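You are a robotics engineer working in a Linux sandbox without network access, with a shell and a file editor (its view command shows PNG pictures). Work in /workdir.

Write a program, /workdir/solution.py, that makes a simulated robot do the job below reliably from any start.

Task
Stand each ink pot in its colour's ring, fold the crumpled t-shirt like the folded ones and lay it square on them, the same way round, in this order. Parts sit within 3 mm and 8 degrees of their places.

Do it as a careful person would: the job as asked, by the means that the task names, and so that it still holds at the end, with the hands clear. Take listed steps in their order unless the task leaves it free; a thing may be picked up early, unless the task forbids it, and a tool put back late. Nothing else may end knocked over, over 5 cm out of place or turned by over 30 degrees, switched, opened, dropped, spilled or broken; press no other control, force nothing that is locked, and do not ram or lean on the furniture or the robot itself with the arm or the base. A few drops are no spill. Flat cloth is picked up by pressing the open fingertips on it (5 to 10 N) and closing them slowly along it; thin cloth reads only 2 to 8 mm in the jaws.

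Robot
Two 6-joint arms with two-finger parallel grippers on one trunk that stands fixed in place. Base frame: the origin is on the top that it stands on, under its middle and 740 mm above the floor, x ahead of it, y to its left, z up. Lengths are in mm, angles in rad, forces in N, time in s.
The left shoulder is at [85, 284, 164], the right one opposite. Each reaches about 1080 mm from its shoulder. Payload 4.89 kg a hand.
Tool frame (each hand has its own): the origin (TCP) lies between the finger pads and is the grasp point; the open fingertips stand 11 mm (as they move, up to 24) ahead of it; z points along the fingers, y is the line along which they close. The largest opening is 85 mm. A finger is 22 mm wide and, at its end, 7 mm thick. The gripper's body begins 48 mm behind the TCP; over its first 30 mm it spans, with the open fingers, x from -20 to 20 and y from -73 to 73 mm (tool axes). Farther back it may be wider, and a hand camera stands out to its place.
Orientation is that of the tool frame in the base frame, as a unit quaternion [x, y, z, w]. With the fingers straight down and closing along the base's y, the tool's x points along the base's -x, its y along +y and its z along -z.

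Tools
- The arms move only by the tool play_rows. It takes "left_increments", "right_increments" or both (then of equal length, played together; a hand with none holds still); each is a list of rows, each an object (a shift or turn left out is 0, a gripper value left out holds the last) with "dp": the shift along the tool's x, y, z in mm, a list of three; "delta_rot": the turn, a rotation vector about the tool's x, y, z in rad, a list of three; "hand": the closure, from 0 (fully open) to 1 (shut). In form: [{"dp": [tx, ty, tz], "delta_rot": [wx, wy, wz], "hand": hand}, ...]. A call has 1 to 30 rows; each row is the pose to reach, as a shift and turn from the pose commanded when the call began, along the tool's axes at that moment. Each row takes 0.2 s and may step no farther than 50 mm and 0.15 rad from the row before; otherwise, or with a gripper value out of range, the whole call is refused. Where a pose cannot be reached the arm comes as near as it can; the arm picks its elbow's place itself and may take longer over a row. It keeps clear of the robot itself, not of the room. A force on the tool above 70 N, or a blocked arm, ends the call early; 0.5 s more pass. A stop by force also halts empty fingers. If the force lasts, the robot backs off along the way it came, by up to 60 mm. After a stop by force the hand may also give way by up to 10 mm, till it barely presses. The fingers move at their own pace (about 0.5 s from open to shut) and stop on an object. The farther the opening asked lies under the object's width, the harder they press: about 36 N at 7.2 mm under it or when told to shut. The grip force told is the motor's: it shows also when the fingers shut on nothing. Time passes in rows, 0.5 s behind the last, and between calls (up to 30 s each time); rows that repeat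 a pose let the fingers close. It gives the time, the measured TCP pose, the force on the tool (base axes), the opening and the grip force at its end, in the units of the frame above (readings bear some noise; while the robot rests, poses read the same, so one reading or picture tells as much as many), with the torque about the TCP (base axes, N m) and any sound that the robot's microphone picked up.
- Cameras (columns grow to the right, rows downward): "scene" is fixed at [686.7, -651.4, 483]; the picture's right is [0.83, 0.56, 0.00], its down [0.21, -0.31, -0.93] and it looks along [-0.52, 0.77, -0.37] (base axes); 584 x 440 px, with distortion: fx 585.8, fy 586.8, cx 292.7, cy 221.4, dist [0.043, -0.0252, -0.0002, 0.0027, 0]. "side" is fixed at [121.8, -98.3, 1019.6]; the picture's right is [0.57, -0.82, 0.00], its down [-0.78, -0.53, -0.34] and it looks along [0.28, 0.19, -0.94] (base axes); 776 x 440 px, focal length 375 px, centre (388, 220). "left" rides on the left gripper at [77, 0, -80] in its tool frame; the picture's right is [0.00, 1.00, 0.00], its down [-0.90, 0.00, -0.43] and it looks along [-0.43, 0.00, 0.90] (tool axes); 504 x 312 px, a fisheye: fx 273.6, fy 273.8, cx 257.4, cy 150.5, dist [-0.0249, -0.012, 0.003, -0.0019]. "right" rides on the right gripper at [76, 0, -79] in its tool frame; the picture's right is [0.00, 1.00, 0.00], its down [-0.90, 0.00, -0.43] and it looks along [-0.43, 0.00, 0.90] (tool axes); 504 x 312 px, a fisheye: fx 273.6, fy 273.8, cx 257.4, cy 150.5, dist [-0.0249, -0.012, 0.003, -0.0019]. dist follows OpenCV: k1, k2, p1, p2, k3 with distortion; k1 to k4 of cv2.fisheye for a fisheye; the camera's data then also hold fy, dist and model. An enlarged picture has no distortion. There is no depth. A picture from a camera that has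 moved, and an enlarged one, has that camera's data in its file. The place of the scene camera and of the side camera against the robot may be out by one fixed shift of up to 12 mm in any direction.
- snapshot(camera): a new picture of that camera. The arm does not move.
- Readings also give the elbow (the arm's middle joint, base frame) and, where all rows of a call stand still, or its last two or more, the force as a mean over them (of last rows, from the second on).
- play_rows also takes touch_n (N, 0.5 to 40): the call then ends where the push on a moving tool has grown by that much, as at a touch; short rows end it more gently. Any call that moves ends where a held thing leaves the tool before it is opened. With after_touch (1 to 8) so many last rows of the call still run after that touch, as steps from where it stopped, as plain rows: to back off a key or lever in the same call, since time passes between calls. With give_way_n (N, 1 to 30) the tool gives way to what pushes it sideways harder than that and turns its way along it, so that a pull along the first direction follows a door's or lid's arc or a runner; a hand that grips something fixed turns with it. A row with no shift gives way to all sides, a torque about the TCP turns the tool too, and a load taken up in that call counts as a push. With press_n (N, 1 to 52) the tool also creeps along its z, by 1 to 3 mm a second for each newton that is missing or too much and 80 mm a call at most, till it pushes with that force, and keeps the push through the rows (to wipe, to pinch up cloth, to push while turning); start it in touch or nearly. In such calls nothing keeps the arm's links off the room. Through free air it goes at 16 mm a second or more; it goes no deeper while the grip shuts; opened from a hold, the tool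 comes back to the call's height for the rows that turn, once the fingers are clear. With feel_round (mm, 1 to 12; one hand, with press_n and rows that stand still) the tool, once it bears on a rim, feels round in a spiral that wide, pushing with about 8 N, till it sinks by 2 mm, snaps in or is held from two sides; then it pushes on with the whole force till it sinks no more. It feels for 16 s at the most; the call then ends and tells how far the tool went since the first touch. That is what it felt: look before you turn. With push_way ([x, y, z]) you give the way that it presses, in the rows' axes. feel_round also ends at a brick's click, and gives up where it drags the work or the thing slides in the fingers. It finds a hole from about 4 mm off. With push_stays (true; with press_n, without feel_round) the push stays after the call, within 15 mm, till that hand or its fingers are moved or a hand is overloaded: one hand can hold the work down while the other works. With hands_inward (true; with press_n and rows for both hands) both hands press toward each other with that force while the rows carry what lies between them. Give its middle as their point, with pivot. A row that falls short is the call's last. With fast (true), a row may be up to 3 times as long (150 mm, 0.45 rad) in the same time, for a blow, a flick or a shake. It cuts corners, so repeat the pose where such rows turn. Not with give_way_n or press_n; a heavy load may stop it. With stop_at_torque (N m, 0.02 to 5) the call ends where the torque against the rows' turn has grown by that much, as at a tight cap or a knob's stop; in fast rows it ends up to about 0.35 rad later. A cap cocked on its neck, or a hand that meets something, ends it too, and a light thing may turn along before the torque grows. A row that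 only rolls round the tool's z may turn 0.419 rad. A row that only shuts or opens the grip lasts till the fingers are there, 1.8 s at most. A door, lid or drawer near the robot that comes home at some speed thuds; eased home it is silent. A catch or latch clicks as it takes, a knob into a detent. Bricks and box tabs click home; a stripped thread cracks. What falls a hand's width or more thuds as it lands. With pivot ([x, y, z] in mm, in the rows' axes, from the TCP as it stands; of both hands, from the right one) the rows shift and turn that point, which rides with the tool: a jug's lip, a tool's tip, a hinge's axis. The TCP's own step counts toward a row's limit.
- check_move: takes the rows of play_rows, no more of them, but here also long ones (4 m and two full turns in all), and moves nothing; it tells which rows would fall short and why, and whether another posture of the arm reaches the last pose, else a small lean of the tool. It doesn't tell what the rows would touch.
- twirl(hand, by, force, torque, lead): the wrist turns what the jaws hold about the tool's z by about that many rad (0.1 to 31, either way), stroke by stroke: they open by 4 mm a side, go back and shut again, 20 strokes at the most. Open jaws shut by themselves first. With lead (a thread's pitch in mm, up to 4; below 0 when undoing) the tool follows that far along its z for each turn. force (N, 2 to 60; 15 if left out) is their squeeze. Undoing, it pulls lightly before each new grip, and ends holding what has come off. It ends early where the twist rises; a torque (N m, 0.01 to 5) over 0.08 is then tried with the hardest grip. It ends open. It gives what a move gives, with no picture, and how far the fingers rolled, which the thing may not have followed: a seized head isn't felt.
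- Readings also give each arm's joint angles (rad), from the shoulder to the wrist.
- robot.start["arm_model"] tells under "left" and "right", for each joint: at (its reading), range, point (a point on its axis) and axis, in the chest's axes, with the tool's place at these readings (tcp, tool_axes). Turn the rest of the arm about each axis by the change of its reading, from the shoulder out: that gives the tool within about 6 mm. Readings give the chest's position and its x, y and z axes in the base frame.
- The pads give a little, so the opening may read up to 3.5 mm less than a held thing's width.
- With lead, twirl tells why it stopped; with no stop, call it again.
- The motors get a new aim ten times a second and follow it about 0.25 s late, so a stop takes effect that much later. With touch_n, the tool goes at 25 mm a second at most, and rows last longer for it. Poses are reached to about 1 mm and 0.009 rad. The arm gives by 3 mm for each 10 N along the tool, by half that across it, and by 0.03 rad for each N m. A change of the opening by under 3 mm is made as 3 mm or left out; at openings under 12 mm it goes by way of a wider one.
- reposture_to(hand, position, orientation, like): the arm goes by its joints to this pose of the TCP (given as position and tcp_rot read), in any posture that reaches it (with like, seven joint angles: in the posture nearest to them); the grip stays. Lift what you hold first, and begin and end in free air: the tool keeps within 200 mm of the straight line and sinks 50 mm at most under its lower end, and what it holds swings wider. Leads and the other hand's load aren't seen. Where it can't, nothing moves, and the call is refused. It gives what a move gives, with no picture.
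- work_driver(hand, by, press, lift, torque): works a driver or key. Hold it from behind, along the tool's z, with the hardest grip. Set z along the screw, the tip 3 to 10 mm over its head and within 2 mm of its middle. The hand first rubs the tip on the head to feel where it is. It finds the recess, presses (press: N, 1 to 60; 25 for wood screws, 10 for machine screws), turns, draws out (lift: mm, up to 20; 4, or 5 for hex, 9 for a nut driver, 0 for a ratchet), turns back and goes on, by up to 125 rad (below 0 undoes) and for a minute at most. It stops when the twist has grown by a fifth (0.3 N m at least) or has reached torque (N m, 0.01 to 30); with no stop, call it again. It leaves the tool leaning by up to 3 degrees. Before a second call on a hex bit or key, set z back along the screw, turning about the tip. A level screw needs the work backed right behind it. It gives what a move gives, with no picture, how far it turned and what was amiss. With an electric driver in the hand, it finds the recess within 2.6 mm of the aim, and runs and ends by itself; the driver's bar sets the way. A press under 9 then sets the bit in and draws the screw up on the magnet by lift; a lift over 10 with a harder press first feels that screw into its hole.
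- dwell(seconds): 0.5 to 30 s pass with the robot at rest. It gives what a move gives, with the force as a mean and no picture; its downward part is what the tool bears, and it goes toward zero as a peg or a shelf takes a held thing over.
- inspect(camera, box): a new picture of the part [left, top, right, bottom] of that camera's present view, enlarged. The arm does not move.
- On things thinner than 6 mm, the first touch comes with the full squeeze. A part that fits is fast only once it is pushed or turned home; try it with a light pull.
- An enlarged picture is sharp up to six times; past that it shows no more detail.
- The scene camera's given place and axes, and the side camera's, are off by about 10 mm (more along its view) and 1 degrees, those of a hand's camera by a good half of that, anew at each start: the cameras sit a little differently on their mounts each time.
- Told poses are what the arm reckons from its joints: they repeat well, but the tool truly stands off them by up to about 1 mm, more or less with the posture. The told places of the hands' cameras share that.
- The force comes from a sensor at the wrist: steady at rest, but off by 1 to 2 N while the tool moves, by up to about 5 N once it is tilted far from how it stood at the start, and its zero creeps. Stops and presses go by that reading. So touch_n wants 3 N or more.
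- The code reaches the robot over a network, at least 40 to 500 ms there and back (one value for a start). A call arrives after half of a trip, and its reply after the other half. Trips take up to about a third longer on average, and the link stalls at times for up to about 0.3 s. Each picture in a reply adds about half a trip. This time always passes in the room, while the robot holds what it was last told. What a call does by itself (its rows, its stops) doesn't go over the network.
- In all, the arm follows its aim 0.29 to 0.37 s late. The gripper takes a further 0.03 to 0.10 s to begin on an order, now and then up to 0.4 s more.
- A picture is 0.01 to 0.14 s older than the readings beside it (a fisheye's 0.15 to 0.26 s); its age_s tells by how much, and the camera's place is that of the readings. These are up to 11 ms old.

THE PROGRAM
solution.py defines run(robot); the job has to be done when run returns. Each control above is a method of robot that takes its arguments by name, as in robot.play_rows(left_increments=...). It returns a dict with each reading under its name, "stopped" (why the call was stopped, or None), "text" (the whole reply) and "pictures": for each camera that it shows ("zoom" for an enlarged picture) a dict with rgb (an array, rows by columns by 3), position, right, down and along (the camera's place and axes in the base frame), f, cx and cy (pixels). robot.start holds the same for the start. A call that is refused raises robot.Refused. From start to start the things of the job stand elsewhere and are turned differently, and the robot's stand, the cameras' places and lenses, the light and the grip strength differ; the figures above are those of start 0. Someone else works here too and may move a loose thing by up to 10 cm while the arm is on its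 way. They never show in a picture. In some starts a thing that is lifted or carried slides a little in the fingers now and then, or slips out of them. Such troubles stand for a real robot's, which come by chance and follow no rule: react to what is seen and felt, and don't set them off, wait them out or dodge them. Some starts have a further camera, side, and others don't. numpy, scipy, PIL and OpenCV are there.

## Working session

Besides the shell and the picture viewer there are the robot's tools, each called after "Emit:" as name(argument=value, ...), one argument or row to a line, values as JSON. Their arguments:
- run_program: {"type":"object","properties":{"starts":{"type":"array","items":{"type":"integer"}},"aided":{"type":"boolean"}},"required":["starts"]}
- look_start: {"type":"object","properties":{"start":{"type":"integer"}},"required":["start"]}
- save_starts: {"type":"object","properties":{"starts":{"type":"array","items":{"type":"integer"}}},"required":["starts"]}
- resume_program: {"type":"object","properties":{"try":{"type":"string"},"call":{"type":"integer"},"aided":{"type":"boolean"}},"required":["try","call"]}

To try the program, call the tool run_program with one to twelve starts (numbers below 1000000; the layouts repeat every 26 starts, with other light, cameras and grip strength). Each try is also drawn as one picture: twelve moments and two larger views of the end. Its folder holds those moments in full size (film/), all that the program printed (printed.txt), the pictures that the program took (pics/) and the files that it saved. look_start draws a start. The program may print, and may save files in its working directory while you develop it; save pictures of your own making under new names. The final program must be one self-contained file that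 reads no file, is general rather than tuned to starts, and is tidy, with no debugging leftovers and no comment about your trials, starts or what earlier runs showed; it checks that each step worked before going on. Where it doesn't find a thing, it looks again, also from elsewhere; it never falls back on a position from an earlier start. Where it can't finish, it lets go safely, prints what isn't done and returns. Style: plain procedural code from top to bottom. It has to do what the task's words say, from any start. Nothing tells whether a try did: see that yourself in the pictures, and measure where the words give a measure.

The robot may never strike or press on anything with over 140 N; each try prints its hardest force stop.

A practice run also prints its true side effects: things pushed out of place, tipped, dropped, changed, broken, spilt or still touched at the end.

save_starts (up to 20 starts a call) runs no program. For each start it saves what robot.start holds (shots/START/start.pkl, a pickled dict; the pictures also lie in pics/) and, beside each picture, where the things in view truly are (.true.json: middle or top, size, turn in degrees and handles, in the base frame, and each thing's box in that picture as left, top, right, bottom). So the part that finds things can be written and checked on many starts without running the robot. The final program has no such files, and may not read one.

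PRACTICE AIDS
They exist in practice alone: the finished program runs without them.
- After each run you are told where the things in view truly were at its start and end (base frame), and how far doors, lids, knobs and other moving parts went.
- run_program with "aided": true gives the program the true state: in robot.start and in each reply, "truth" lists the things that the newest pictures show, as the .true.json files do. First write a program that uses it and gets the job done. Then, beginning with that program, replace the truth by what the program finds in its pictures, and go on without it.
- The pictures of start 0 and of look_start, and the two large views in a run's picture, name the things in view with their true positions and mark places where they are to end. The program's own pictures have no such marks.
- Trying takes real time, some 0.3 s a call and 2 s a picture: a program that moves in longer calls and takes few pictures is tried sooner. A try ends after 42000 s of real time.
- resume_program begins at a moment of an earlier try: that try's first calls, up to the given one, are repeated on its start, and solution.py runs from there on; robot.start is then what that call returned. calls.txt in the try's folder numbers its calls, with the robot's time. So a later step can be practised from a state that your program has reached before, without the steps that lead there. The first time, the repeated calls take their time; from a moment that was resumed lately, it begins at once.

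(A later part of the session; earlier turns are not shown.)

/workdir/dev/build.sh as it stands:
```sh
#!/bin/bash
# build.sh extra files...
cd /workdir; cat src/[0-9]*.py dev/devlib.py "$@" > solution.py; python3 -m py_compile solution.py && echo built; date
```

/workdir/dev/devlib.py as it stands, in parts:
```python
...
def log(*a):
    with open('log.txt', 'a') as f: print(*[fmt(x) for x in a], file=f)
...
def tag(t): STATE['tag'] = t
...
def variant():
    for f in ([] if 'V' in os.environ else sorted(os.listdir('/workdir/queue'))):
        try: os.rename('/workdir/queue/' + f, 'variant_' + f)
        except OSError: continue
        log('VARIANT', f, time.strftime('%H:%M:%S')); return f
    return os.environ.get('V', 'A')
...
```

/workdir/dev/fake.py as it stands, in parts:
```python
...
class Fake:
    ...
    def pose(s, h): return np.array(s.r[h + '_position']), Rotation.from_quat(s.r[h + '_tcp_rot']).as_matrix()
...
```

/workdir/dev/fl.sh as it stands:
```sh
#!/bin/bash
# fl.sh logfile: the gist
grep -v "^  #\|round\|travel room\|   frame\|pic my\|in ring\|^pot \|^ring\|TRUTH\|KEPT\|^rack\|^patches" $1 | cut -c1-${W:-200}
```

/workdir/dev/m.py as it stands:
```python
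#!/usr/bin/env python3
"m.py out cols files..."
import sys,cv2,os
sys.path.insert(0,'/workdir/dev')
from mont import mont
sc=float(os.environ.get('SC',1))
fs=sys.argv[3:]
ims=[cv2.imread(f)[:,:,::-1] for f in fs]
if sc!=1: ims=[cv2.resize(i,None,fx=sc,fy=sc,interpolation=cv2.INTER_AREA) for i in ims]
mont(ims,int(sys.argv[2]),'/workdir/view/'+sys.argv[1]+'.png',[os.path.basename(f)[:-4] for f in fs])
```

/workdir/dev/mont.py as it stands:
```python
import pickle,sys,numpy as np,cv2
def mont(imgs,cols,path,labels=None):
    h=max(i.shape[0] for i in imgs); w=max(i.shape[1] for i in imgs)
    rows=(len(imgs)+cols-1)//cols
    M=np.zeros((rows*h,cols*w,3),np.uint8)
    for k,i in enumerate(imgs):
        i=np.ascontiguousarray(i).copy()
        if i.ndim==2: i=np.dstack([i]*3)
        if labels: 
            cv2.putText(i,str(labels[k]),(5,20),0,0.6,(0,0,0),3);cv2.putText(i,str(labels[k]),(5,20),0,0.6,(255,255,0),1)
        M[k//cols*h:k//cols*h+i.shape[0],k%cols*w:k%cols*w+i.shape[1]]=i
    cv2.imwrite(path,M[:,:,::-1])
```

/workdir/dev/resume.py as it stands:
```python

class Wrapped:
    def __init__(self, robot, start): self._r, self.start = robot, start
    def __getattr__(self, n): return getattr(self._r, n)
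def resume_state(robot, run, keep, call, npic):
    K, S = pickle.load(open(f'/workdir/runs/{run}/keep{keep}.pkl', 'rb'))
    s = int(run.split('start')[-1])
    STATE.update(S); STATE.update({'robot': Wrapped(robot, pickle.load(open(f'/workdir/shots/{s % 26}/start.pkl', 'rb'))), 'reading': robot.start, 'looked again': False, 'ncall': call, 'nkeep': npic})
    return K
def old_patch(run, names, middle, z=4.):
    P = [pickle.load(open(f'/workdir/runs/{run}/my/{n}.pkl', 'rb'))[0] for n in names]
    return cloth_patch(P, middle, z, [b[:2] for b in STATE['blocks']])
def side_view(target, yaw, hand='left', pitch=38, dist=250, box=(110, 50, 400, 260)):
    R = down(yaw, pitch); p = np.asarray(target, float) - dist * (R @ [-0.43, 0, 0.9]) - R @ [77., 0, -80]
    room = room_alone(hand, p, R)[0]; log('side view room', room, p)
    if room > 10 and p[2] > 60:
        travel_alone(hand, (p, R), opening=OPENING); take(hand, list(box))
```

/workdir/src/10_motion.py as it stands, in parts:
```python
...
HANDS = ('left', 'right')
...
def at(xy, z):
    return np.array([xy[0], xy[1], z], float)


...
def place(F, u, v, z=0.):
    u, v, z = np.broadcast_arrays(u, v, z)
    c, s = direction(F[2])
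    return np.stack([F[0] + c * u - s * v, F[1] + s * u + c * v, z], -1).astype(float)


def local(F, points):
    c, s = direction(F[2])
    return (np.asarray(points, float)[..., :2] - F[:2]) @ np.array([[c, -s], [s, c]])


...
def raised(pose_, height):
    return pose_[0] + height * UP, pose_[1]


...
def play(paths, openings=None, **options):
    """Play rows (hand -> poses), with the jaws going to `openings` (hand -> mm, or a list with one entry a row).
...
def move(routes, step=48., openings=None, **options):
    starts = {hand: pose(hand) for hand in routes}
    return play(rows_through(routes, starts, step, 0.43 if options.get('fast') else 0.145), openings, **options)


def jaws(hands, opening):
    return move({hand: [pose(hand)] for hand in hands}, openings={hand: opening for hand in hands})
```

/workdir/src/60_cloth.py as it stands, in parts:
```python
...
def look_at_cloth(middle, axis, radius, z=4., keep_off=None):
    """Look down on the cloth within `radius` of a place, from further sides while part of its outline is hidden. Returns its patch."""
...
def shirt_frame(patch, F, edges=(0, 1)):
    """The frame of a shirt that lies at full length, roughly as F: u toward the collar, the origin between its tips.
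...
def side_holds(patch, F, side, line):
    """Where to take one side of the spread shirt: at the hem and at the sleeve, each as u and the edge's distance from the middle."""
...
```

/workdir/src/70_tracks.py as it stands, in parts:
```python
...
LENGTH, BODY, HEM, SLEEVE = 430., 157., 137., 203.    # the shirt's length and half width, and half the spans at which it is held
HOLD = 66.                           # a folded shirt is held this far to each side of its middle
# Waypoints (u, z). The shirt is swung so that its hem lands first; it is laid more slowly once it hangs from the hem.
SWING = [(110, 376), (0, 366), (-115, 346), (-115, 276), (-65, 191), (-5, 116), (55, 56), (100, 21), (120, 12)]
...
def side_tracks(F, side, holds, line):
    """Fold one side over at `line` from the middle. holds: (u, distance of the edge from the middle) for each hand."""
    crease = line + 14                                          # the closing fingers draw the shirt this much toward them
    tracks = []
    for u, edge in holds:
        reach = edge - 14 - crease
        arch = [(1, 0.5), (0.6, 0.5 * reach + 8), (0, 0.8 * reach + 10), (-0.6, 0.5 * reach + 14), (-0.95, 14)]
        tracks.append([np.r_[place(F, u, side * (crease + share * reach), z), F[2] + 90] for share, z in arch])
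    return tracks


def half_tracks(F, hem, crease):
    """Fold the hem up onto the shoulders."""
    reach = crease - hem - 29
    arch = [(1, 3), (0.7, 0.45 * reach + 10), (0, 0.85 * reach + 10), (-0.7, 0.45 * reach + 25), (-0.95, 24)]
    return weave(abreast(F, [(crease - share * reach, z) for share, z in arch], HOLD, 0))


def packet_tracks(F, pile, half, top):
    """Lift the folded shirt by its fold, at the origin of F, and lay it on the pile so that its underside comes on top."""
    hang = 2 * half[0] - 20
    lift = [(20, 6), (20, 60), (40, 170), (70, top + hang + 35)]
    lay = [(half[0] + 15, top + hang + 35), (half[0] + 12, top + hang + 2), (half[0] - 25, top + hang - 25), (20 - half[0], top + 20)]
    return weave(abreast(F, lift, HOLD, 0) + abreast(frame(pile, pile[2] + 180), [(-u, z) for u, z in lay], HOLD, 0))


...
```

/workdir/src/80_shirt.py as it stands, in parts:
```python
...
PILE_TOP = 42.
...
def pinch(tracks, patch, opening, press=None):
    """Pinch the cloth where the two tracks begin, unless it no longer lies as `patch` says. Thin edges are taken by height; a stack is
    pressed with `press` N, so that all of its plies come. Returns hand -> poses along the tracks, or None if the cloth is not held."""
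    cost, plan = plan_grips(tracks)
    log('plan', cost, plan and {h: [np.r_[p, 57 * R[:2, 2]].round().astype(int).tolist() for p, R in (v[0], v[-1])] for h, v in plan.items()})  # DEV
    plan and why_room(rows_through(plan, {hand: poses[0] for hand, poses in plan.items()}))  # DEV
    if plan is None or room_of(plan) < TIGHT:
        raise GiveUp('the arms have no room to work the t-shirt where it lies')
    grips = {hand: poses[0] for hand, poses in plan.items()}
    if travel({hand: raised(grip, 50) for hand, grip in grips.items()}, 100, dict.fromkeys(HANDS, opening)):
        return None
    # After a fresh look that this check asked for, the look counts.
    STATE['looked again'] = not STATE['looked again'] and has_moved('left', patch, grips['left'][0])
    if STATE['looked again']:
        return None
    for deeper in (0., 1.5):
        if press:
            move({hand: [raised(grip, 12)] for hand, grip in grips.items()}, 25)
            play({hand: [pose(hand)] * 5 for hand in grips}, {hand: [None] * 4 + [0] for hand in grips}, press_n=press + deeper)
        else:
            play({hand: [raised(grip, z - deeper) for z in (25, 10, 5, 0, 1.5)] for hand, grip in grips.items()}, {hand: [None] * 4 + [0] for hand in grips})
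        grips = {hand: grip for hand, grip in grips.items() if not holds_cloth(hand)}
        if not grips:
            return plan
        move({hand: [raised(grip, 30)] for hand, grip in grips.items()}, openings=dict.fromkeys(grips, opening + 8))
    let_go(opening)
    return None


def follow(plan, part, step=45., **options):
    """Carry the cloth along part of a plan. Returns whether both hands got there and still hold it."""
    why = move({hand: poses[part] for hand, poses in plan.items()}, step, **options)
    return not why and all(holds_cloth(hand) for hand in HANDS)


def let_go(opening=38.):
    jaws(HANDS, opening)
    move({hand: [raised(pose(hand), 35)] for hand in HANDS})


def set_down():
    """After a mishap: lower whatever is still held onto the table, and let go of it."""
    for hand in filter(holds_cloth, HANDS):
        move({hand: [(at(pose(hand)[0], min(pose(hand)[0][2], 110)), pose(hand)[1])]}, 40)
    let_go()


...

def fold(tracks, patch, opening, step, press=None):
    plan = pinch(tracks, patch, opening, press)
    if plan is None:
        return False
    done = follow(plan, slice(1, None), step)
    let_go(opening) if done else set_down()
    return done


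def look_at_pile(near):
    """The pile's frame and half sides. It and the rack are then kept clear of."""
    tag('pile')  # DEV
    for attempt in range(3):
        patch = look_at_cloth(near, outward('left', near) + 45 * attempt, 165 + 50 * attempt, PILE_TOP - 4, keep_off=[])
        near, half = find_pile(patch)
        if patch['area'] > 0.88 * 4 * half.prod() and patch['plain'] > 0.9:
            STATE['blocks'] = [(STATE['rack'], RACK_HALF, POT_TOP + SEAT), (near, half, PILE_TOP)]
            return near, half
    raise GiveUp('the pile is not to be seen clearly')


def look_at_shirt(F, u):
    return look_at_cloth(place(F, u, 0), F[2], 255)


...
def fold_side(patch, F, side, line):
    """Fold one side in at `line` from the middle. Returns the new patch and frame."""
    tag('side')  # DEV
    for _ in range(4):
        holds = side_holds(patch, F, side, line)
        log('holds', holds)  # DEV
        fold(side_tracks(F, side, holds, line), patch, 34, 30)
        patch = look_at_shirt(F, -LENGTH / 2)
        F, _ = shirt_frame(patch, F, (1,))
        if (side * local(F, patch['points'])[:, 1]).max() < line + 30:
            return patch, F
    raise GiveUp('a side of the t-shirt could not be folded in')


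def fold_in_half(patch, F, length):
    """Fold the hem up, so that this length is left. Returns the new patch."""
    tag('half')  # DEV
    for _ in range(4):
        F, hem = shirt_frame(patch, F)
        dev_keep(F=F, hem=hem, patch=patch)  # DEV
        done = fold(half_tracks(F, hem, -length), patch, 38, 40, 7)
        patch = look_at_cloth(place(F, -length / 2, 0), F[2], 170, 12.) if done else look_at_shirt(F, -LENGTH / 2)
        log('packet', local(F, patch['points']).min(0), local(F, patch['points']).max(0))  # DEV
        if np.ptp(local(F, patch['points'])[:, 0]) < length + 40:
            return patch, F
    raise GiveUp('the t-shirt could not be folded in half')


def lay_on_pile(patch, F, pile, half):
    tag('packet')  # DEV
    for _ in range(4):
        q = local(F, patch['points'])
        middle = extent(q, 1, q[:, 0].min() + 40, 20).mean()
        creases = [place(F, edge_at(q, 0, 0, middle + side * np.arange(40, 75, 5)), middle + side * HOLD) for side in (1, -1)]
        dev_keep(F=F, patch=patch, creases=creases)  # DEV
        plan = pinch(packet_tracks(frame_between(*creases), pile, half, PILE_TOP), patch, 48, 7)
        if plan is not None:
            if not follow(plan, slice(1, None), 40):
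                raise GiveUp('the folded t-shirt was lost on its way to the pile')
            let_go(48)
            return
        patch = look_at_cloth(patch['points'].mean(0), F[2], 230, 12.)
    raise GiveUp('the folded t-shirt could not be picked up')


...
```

View /workdir/view/a.png

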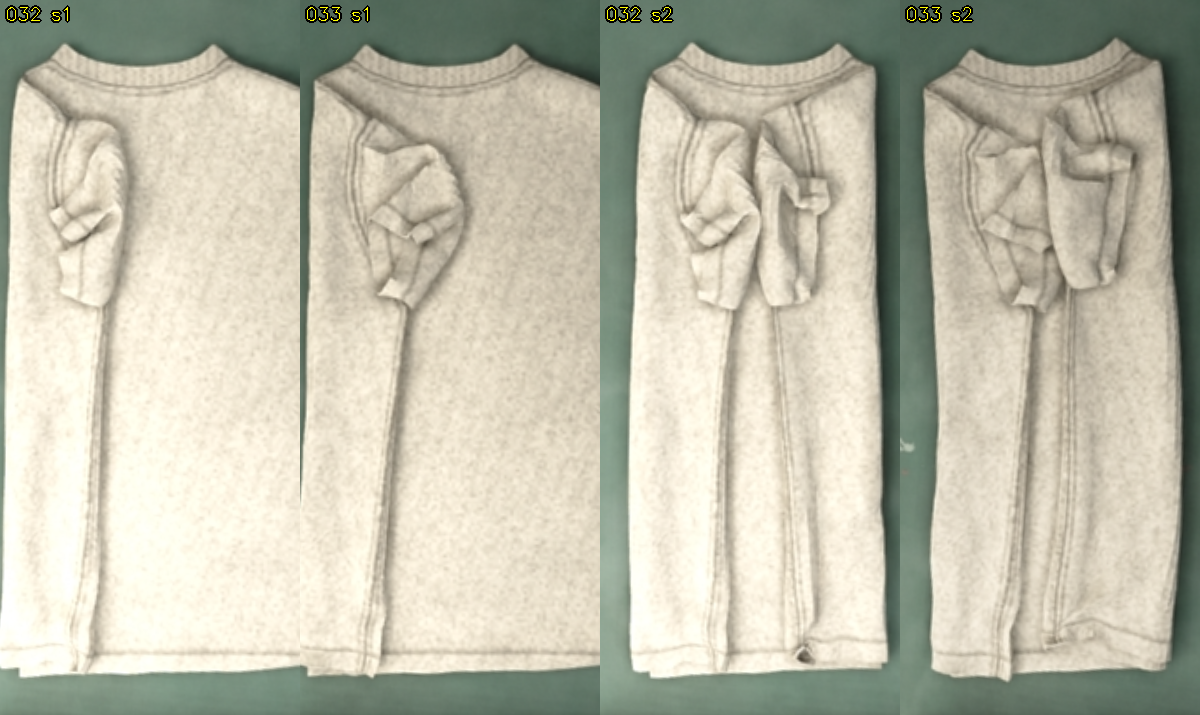

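```bash
cd /workdir && export OMP_NUM_THREADS=1; cp -r src src_bak_2115; python3 - <<'EOF'
p='src/70_tracks.py'; s=open(p).read()
s=s.replace('''        arch = [(1, 0.5), (0.6, 0.5 * reach + 8), (0, 0.8 * reach + 10), (-0.6, 0.5 * reach + 14), (-0.95, 14)]
''','''        arch = [(1, 0.5), (0.6, 0.5 * reach + 8), (0, 0.8 * reach + 10), (-0.6, 0.5 * reach + 14), (-0.9, 19), (-0.9 - PAY_OUT / reach, 22)]
''')
s=s.replace("        reach = edge - 14 - crease\n","        reach = max(edge - 14 - crease, 10)\n")
s=s.replace("(-0.7, 0.45 * reach + 25), (-0.95, 24)]","(-0.7, 0.45 * reach + 25), (-0.9, 30), (-0.9 - PAY_OUT / reach, 28)]")
s=s.replace("(20 - half[0], top + 20)]","(35 - half[0], top + 30),\n           (35 - half[0] - PAY_OUT, top + 28)]")
s=s.replace("# Waypoints (u, z). The shirt","PAY_OUT = 60.                        # the last leg of a fold, along which the cloth slides out of the slack jaws\n# Waypoints (u, z). The shirt")
open(p,'w').write(s)
p='src/80_shirt.py'; s=open(p).read()
old=s[s.index("def fold(tracks"):s.index("def look_at_pile")]
new='''def pay_out(plan, gap):
    """Slacken the jaws and go on to the plan's end, so that what they had gathered is drawn out flat; then lift them."""
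    jaws(HANDS, gap)
    move({hand: [poses[-1], raised(poses[-1], 35)] for hand, poses in plan.items()}, [15, 48])


def fold(tracks, patch, opening, step, gap, press=None):
    plan = pinch(tracks, patch, opening, press)
    if plan is None:
        return False
    done = follow(plan, slice(1, -1), step)
    pay_out(plan, gap) if done else set_down()
    return done


'''
s=s.replace(old,new)
s=s.replace("fold(side_tracks(F, side, holds, line), patch, 34, 30)","fold(side_tracks(F, side, holds, line), patch, 34, 30, 13)")
s=s.replace("patch, 38, 40, 7)","patch, 44, 40, 16, 9)")
s=s.replace("if not follow(plan, slice(1, None), 40):","if not follow(plan, slice(1, -1), 40):").replace("            let_go(48)\n            return\n","            pay_out(plan, 24)\n            return\n")
s=s.replace('''            play({hand: [pose(hand)] * 5 for hand in grips}, {hand: [None] * 4 + [0] for hand in grips}, press_n=press + deeper)
''','''            closing = [None] * 3 + [0.7 * opening, 0.4 * opening, 0]
            play({hand: [pose(hand)] * len(closing) for hand in grips}, dict.fromkeys(grips, closing), press_n=press + deeper)
''')
open(p,'w').write(s)
p='src/70_tracks.py'; s=open(p).read()
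s=s.replace("reach = crease - hem - 29","reach = crease - hem - 33")
open(p,'w').write(s)
EOF
cat > dev/r34.py <<'EOF'

def has_moved(*a): return False
def one_look(F, u, radius=255, z=4.):
    global look_at_cloth
    return look_at_cloth(place(F, u, 0), F[2], radius, z)
def run(robot):
    K = resume_state(robot, '032_start34', 136, 159, 43); V = variant()
    pile, half, flat = K['pile'], K['half'], K['flat']
    patch = old_patch('032_start34', ['042_flat', '043_flat'], flat); F, hem = shirt_frame(patch, flat)
    for side, gap in ((1, 13), (-1, 18)):
        tag('side')
        fold(side_tracks(F, side, side_holds(patch, F, side, half[1]), half[1]), patch, 34, 30, gap)
        patch = look_at_shirt(F, -LENGTH / 2); F, _ = shirt_frame(patch, F, (1,))
    patch, F = fold_in_half(patch, F, 2 * half[0])
    lay_on_pile(patch, F, pile, half); tag('end')
    q = local(pile, look_at_cloth(pile, pile[2], 175, PILE_TOP + 8, keep_off=[])['points']); log('end', q.min(0), q.max(0), half)
    tag('endside'); side_view(at(pile, 55), 90)
EOF
dev/build.sh dev/resume.py dev/r34.py; (time python3 dev/fake.py 8) 2>&1 | tail -5; dev/fl.sh /tmp/fake_start8/log.txt | tail -22; dev/build.sh dev/resume.py dev/r34.py
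```

```text
built
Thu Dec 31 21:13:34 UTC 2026
KeyError: 'kept'

real	0m0.817s
user	0m0.744s
sys	0m0.068s
frame [371.8, 342.2, 89.7] hem -434.2 tips [[-0.3, 51.3], [0.3, -52.4]] edges [[-142.9, 125.6], [-194.2, 198.8], [-160.1, 165.4], [-160.6, 160.4], [-158.0, 154.0]]
plan 28.4 {'right': [[233, -78, 24, 0, 0], [354, -78, 46, 0, 0]], 'left': [[185, 222, 27, 0, 30], [400, 230, 48, 0, 10]]}
built
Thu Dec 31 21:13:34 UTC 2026
```

```bash
cd /workdir && export OMP_NUM_THREADS=1; sed -n 17,47p dev/fake.py; sed -n 72,90p dev/fake.py; dev/build.sh; (time python3 dev/fake.py 8) 2>&1 | tail -5; dev/fl.sh /tmp/fake_start8/log.txt | tail -22
```

```text
    def shape(s, F, half_l, half_r, z=4): s.shirt = place(F, *np.array(half_l + [(u, -v) for u, v in half_r[::-1]], float).T, z)
    def release(s):
        tips = [s.pose(h)[0] + 24 * s.pose(h)[1][:, 2] for h in ('left', 'right')]; s.stage += 1; K = s.M['STATE']['kept']
        full = [(-430, 0), (-430, 150), (-170, 157), (-130, 198), (-70, 190), (-12, 90), (0, 57), (-12, 0)]; strip = [(-430, 0), (-430, 91), (-12, 91), (0, 57), (-12, 0)]; pk = [(-219, 0), (-219, 91)] + strip[2:]
        F = frame(place(K['flat'], 215, 0), K['flat'][2])
        if s.stage == 1: s.shape(K['swung'], *[[(-140, 0), (-140, 150), (60, 160), (100, 215), (135, 210), (135, 0)]] * 2)
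        if s.stage in (2, 3, 4, 5): s.shape(F, *[(full, full), (strip, full), (strip, strip), (pk, pk)][s.stage - 2])
        if s.stage == 6: s.shape(frame(place(K['pile'], 110, 0), K['pile'][2]), pk, pk, 52)
    def play_rows(s, left_increments=None, right_increments=None, **o):
        M = s.M; r = s.r = dict(s.r); lim = 3 if o.get('fast') else 1; P = {}; r['stopped'] = None; had = len(s.cloth)
        for h, rows in (('left', left_increments), ('right', right_increments)):
            if not rows: continue
            p0, R0 = s.pose(h); P[h] = [(p0, R0)]
            assert len(rows) <= 30
            for w in rows:
                p, R = p0 + R0 @ w['dp'], R0 @ Rotation.from_rotvec(w['delta_rot']).as_matrix()
                assert np.linalg.norm(p - P[h][-1][0]) <= 50*lim and M['angle_between'](R, P[h][-1][1]) <= .15*lim, 'step'
                if h in s.held and p[2] < 47 and o.get('touch_n'): p[2] = 47; r['stopped'] = 'touch'
                P[h].append((p, R))
                if h in s.held: s.pots[s.held[h]] = p - [0, 0, 42]
                if 'hand' in w:
                    r[h+'_width'] = 85*(1-w['hand']); near = [c for c, q in s.pots.items() if np.linalg.norm(q + [0, 0, 42] - p) < 8]
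                    if w['hand'] < 1: s.held.pop(h, 0); s.cloth.discard(h)
                    elif near: s.held[h] = near[0]; r[h+'_width'] = 31.6
                    else: s.cloth.add(h); r[h+'_width'] = 2.8
            r[h+'_position'] = p.tolist(); r[h+'_tcp_rot'] = Rotation.from_matrix(R).as_quat().tolist()
        if had and not s.cloth: s.release()
        n = max(map(len, P.values())); keep = M['STATE']['walls']; M['true_room'](); room = M['room_along']({h: P[h][1:] for h in P}); M['STATE']['walls'] = keep
        if room < 8: print('   LOW', M['START'], 'call', M['STATE'].get('ncall', 0)+1, round(room), M['STATE'].get('tag'))
        r['time_s'] = round(r['time_s'] + .2*(n-1) + .7, 1)
        return r
if __name__ == '__main__':
    for n in map(int, sys.argv[1:]):
        d = f'/tmp/fake_start{n}'; os.system(f'rm -rf {d}; mkdir -p {d}'); os.chdir(d); t0 = time.time()
        M = {}; exec(compile(open('/workdir/solution.py').read(), 'solution.py', 'exec'), M); f = Fake(n, M)
        M['run'](f); print(n, 'time', f.r['time_s'], 'stage', f.stage, 'cpu', round(time.time() - t0), flush=True)
built
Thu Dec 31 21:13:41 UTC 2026
8 time 242.7 stage 6 cpu 57

real	0m57.202s
user	0m56.460s
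sys	0m0.651s
   flat? hem -428.8 edges [[-151.4, -152.4, -153.1, -153.9, -154.9, -155.6, -156.6], [151.2, 152.4, 153.2, 153.9, 154.4, 155.1, 155.8]] printed 0.0
holds [[-408.9, 150.8], [-86.1, 193.0]]
plan 72.8 {'right': [[171, -33, 26, 2, 10], [288, -53, 48, 2, 10]], 'left': [[183, 280, 25, 7, 40], [387, 257, 47, -13, 12]]}
   moved? 0.0 of 2657.2
look left 2.4 [1065.1, 99.3]
frame [377.1, 350.6, 79.9] hem -429.0 tips [[-0.2, 53.4], [0.2, -53.4]] edges [[-145.2, 91.3], [-193.9, 91.2], [-156.5, 90.9], [-154.0, 90.8], [-151.8, 90.6]]
holds [[-409.2, 151.8], [-87.7, 193.9]]
plan 0.0 {'right': [[441, -76, 24, 0, 0], [322, -55, 46, 0, 0]], 'left': [[539, 233, 24, 0, 0], [341, 268, 46, 0, 0]]}
   moved? 0.0 of 6032.2
look left 2.3 [778.0, 100.0]
frame [377.1, 350.7, 80.1] hem -429.3 tips [[0.1, 53.6], [-0.0, -53.2]] edges [[-91.0, 91.9], [-91.0, 91.8], [-90.6, 91.9], [-90.1, 92.7], [-90.2, 92.3]]
look left 0.0 [395.8, 100.0]
pile [362.5, 615.1, 1.0] [220.4, 183.6] scoops [0.0, 8.3] votes x10 -26.4
frame [377.3, 350.7, 80.0] hem -429.2 tips [[-0.1, 53.0], [0.1, -53.5]] edges [[-91.4, 91.6], [-91.5, 91.3], [-90.6, 91.4], [-91.0, 91.7], [-91.4, 91.1]]
plan 37.5 {'left': [[239, -27, 29, 10, -2], [313, 348, 50, -3, 30]], 'right': [[381, -52, 29, -19, 3], [450, 336, 54, -19, 3]]}
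   moved? 0.0 of 10073.2
look left 1.4 [373.7, 100.0]
packet [-216.1, -89.3] [-1.9, 89.5]
plan 144.1 {'left': [[278, 169, 30, 0, 0], [496, 683, 94, 0, 0]], 'right': [[421, 144, 32, -30, 5], [493, 535, 94, 14, 39]]}
   moved? 0.0 of 9380.2
look left 2.1 [394.7, 100.0]
end [-110.0, -92.1] [110.1, 92.1] [110.2, 91.8]
```

```bash
cd /workdir && dev/build.sh dev/resume.py dev/r34.py
```

```text
built
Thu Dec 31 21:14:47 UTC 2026
```

Emit:
resume_program(
  try="032_start34",
  call=159,
  aided=true,
)

```text
start 34: the program ran to its end; ended at 465 s after 38 calls; force stops 0; side effects: none; picture: runs/034_start34/film.png
truly, at the start (base frame, mm): red ink pot middle [405.0, -16.0, 25.0], turned -22.0 degrees; orange ink pot middle [158.0, -113.0, 25.0], turned -178.0 degrees; green ink pot middle [417.0, -95.0, 25.0], turned 125.0 degrees; teal ink pot middle [509.0, -17.0, 25.0], turned 164.0 degrees; black ink pot middle [304.0, -36.0, 25.0], turned -127.0 degrees; crumpled cream t-shirt middle [341.0, 282.0, 21.0], its own corners (two of the hem, then the upper outer ends) [[382.0, 277.0, 2.0], [393.0, 299.0, 2.0], [324.0, 377.0, 1.0], [452.0, 202.0, 1.0]], the middle of its top edge [344.0, 233.0, 1.0], 28% lying open; ink pot rack middle [377.0, -175.0, 10.0], turned 90.0 degrees
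truly, at the end (base frame, mm): red ink pot middle [487.0, -178.0, 30.0], turned -32.0 degrees; orange ink pot middle [433.0, -179.0, 30.0], turned 143.0 degrees; green ink pot middle [380.0, -178.0, 30.0], turned 116.0 degrees; teal ink pot middle [326.0, -178.0, 30.0], turned 154.0 degrees; black ink pot middle [271.0, -177.0, 30.0], turned -66.0 degrees; crumpled cream t-shirt middle [368.0, 613.0, 55.0], its own corners (two of the hem, then the upper outer ends) [[265.0, 514.0, 51.0], [277.0, 709.0, 28.0], [325.0, 704.0, 54.0], [348.0, 574.0, 46.0]], the middle of its top edge [272.0, 568.0, 46.0], 30% lying open; folded cream t-shirt middle [362.0, 615.0, 31.0], turned 91.0 degrees; folded cream t-shirt middle [352.0, 611.0, 10.0], turned 89.0 degrees
```

```bash
cd /workdir && export OMP_NUM_THREADS=1; grep -v "travel room\|pic my" runs/034_start34/log.txt | cut -c1-220 | grep -v "rows=1[0-9]  l:.*w=8[45]"; R=runs/034_start34/my; ls $R | grep png | tr '\n' ' '; SC=0.75 python3 dev/m.py a 3 $(ls $R/*.png | tail -6)
```

```text
frame [371.8, 342.2, 89.7] hem -434.2 tips [[-0.3, 51.3], [0.3, -52.4]] edges [[-142.9, 125.6], [-194.2, 198.8], [-160.1, 165.4], [-160.6, 160.4], [-158.0, 154.0]]
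plan 28.4 {'right': [[233, -78, 24, 0, 0], [354, -78, 46, 0, 0]], 'left': [[185, 222, 27, 0, 30], [400, 230, 48, 0, 10]]}
  #160 t=348.6 real=42 rows=29  l:[475, 660, 258] e=2 F=[-0.6, -0.8, 0.6]  w=34.6 r:[519, -234, 164] e=2 F=[1.0, 0.7, -0.1]  w=33.8  
  #161 t=354.6 real=68 rows=26  l:[185, 222, 79] e=2 F=[-0.9, -0.8, -0.6]  w=34.6 r:[233, -78, 75] e=0 F=[1.3, 0.2, -0.3]  w=33.8  
  #162 t=356.4 real=107 rows=5  r:[234, -77, 27] e=1 F=[1.8, 1.3, 2.6]  w=2.7 l:[186, 221, 29] e=2 F=[0.1, 0.5, 3.6]  w=2.7  
  #163 t=358.8 real=201 rows=8  r:[294, -78, 42] e=1 F=[1.4, 0.7, -0.5]  w=2.7 l:[340, 232, 44] e=2 F=[-0.8, -0.7, 0.4]  w=2.7  
  #164 t=360.0 real=241 rows=1  l:[340, 232, 44] e=0 F=[-0.6, -0.5, 0.3]  w=12.9 r:[294, -78, 42] e=0 F=[1.3, 0.5, -0.6]  w=12.9  
  #165 t=362.0 real=295 rows=6  r:[354, -79, 80] e=1 F=[1.2, 0.3, -0.4]  w=12.9 l:[401, 230, 82] e=1 F=[0.2, -0.1, -0.2]  w=12.9  
look left 2.9 [1094.9, 96.8]
 TRUTH {'centre': [386, 127, 6], 'top_z': 38.0, 'own_corners': [[517, -81, 5], [342, -88, 9], [330, 214, 12], [526, 222, 1]], 'lies_open': 0.7, 'neck': [361, 323, 2]}
look left 3.1 [1099.5, 100.0]
 TRUTH {'centre': [386, 127, 6], 'top_z': 38.0, 'own_corners': [[517, -81, 5], [342, -88, 9], [330, 214, 12], [526, 222, 1]], 'lies_open': 0.7, 'neck': [361, 323, 2]}
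frame [361.0, 339.1, 90.7] hem -440.5 tips [[-0.1, 51.5], [0.1, -51.4]] edges [[-138.8, 89.2], [-196.7, 92.9], [-159.5, 94.0], [-156.9, 95.2], [-152.9, 94.7]]
plan 0.0 {'right': [[506, -75, 24, 0, 0], [378, -77, 46, 0, 0]], 'left': [[546, 248, 24, 0, 0], [335, 245, 46, 0, 0]]}
  #170 t=374.4 real=353 rows=17  l:[546, 248, 74] e=0 F=[-0.3, -0.5, 0.5]  w=34.6 r:[506, -75, 72] e=3 F=[1.9, -0.2, -0.7]  w=33.8  
  #171 t=376.9 real=432 rows=5  r:[506, -76, 27] e=1 F=[1.9, 0.3, 0.8]  w=2.7 l:[547, 248, 28] e=2 F=[-1.5, 0.2, 7.8]  w=3.4  
  #172 t=379.3 real=518 rows=8  r:[438, -77, 42] e=1 F=[0.7, 0.0, -0.2]  w=2.7 l:[394, 247, 40] e=3 F=[0.5, 0.0, 1.5]  w=3.4  
  #173 t=380.5 real=553 rows=1  l:[394, 247, 40] e=1 F=[0.1, -0.3, 0.9]  w=17.5 r:[438, -77, 42] e=1 F=[0.9, 0.0, 0.1]  w=17.9  
  #174 t=382.4 real=594 rows=5  r:[378, -76, 81] e=1 F=[1.8, -0.1, -0.7]  w=17.9 l:[335, 245, 81] e=0 F=[0.4, -0.5, 0.1]  w=17.5  
look left 3.0 [770.1, 100.0]
 TRUTH {'centre': [372, 126, 8], 'top_z': 36.0, 'own_corners': [[424, -88, 19], [358, -90, 9], [313, 207, 18], [390, 231, 29]], 'lies_open': 0.5, 'neck': [376, 326, 2]}
frame [376.4, 340.5, 90.2] hem -442.2 tips [[-0.5, 51.3], [0.5, -51.3]] edges [[-71.4, 89.1], [-77.1, 90.9], [-82.7, 89.8], [-92.8, 91.7], [-97.0, 89.1]]
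frame [375.6, 340.4, 90.6] hem -442.0 tips [[-0.2, 50.6], [0.2, -52.0]] edges [[-71.9, 88.7], [-77.3, 90.8], [-82.2, 90.3], [-91.7, 92.9], [-95.3, 90.8]]
KEPT at call 176
plan 38.4 {'left': [[310, -69, 29, 10, 0], [314, 356, 54, -10, 0]], 'right': [[454, -68, 29, -19, 0], [454, 351, 53, -29, 14]]}
  #177 t=395.6 real=637 rows=29  l:[310, -68, 78] e=1 F=[-0.4, 0.3, 0.8]  w=44.5 r:[452, -68, 79] e=2 F=[1.6, 0.1, -1.5]  w=44.1  
  #178 t=396.8 real=647 rows=2  l:[310, -69, 40] e=0 F=[-0.3, -0.1, 1.1]  w=44.5 r:[454, -68, 42] e=1 F=[1.4, 0.1, -1.6]  w=44.1  
  #179 t=405.2 real=878 rows=6 {'press_n': 9.0} l:[312, -70, 28] e=12 F=[-0.2, 0.2, 9.7] [0.0, 0.0, -0.01] w=2.7 r:[449, -68, 30] e=13 F=[0.6, -0.5, 9.9] [-0.03, 0.19, 0.03] w=8.4  
  #180 t=409.2 real=983 rows=16  l:[315, 296, 54] e=2 F=[-0.1, 0.0, 0.6]  w=2.7 r:[453, 292, 53] e=3 F=[1.3, -1.5, -1.5]  w=4.6  
  #181 t=410.8 real=1019 rows=1  l:[315, 296, 54] e=0 F=[-0.4, -0.1, 0.2]  w=16.0 r:[453, 292, 53] e=0 F=[1.8, -1.3, -1.7]  w=16.3  
  #182 t=412.6 real=1055 rows=5  l:[313, 355, 88] e=1 F=[-0.4, -0.3, 0.2]  w=16.0 r:[454, 350, 89] e=1 F=[1.6, -1.4, -1.7]  w=16.3  
  #183 t=419.3 real=1082 rows=29  l:[423, 238, 274] e=1 F=[-0.4, -0.6, 0.5]  w=85.1 r:[447, -714, 247] e=9 F=[1.4, -0.2, 0.2]  w=16.3  
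  #184 t=420.3 real=1084 rows=1  l:[426, 232, 280] e=0 F=[0.2, 0.0, 0.1]  w=85.1 r:[428, -729, 260] e=1 F=[1.3, 0.6, -0.7]  w=16.3  
look left 2.1 [402.4, 97.7]
 TRUTH {'centre': [371, 225, 14], 'top_z': 43.0, 'own_corners': [[419, 361, 2], [343, 351, 9], [313, 200, 17], [392, 222, 24]], 'lies_open': 0.3, 'neck': [375, 313, 2]}
packet [-211.3, -91.8] [26.2, 94.9]
KEPT at call 185
plan 130.8 {'left': [[302, 149, 32, 10, 0], [497, 683, 94, 0, 0]], 'right': [[447, 154, 32, -19, -1], [493, 535, 94, 14, 39]]}
  #186 t=427.4 real=1101 rows=29  l:[303, 149, 82] e=1 F=[0.0, 0.0, 0.7]  w=47.9 r:[444, 155, 84] e=3 F=[1.1, -0.2, -0.9]  w=48.3  
  #187 t=428.6 real=1113 rows=2  l:[302, 149, 44] e=0 F=[-0.2, -0.2, 1.2]  w=47.9 r:[446, 154, 45] e=1 F=[1.1, -0.5, -1.6]  w=48.3  
  #188 t=438.8 real=1445 rows=6 {'press_n': 7.0} l:[305, 148, 32] e=12 F=[-0.4, 0.5, 7.1] [-0.08, 0.1, -0.03] w=4.6 r:[442, 154, 33] e=13 F=[1.1, -2.1, 7.3] [0.09, 0.25, 0.02] w=6.8  
  #189 t=445.4 real=1637 rows=29  l:[287, 680, 235] e=2 F=[-0.8, -3.0, 0.0]  w=4.2 r:[292, 535, 230] e=7 F=[2.2, -0.9, -1.5]  w=5.7  
  #190 t=448.3 real=1735 rows=6  l:[437, 682, 96] e=1 F=[-0.3, -0.8, 0.4]  w=4.2 r:[439, 534, 96] e=1 F=[2.0, 0.3, 0.1]  w=5.3  
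  #191 t=449.5 real=1768 rows=1  l:[437, 681, 96] e=0 F=[-0.1, -0.6, 0.7]  w=23.9 r:[439, 534, 96] e=1 F=[3.0, -1.4, 0.4]  w=24.3  
  #192 t=451.5 real=1816 rows=6  l:[497, 683, 129] e=0 F=[-0.3, 0.3, -0.6]  w=23.9 r:[493, 535, 130] e=1 F=[2.6, -0.1, 0.1]  w=24.3  
  #193 t=459.1 real=1846 rows=29  l:[420, 621, 271] e=2 F=[0.0, -1.0, 0.7]  w=84.7 r:[505, -673, 246] e=5 F=[1.7, 0.0, -0.6]  w=24.3  
  #194 t=461.2 real=1854 rows=2  l:[414, 616, 280] e=0 F=[-0.2, -0.5, 0.0]  w=84.7 r:[427, -728, 260] e=1 F=[1.2, 0.5, -0.7]  w=24.3  
look left 2.1 [452.1, 100.0]
 TRUTH {'centre': [368, 613, 55], 'top_z': 81.0, 'own_corners': [[265, 514, 51], [277, 709, 28], [325, 704, 54], [348, 574, 46]], 'lies_open': 0.3, 'neck': [272, 568, 46]}
end [-125.5, -121.2] [119.5, 115.3] [108.5, 90.5]
side view room 92.0 [364.4, 501.7, 150.5]
044_side.png 045_side.png 046_side.png 047_half.png 048_end.png 049_endside.png 
```

View /workdir/view/a.png

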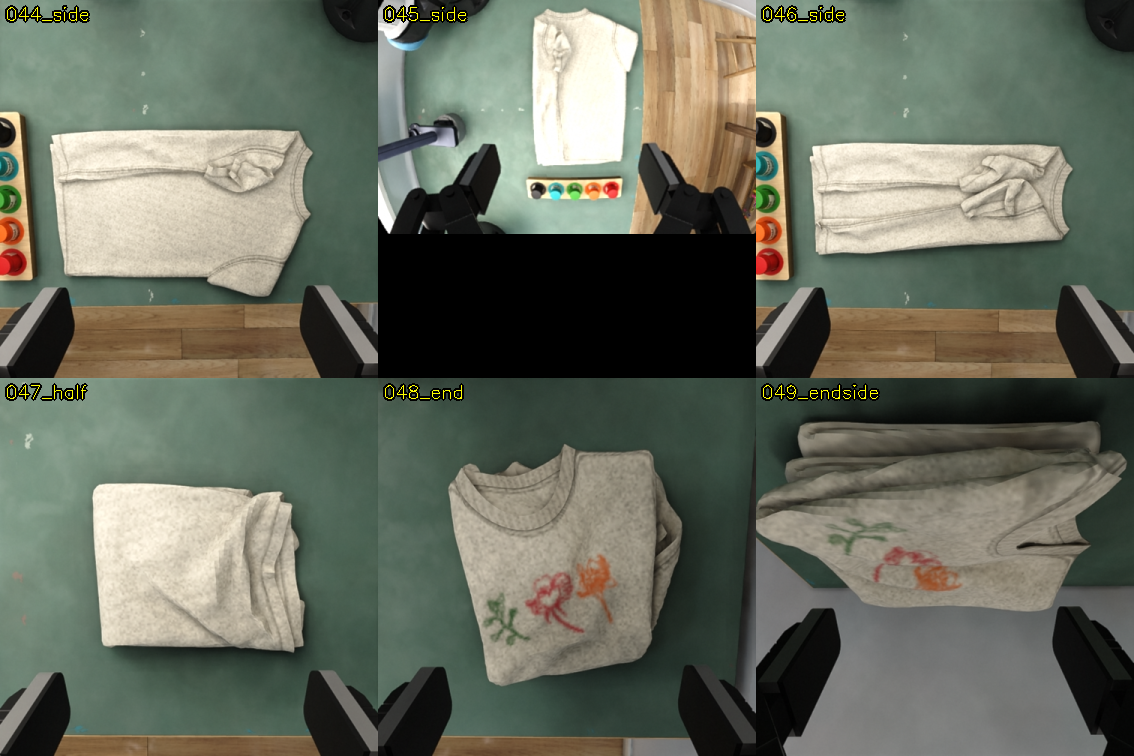

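```bash
cd /workdir; ls; wc -l src/*.py; ls dev | head -80
```

```text
__pycache__
dev
pics
queue
runs
shots
solution.py
src
src_bak_1724
src_bak_2115
src_old
start0
view
    5 src/00_head.py
  135 src/10_motion.py
   91 src/20_arm.py
  225 src/25_plan.py
  181 src/30_see.py
  113 src/40_room.py
  367 src/50_pots.py
  161 src/60_cloth.py
  152 src/70_tracks.py
  205 src/80_shirt.py
   31 src/90_run.py
 1666 total
b1.py
b32.py
balls.npy
base0.py
brief.sh
brute.py
build.sh
cam0.py
caps.py
devlib.py
devlib_old.py
e1.py
e2.py
e3.py
env.py
fake.py
fake_old.py
fitballs.py
fl.sh
g1.py
heap.npy
hits.py
kin.py
kin0.py
m.py
mont.py
o.py
opt1.py
places.py
plan0.py
probe_gen.py
probe_run.py
probes.pkl
r33.py
r34.py
release.sh
resume.py
show.sh
strip.py
t1.py
t2.py
t_mask.py
t_pots.py
t_ring.py
tops.py
x1.py
x2.py
x3.py
x4.py
x5.py
```

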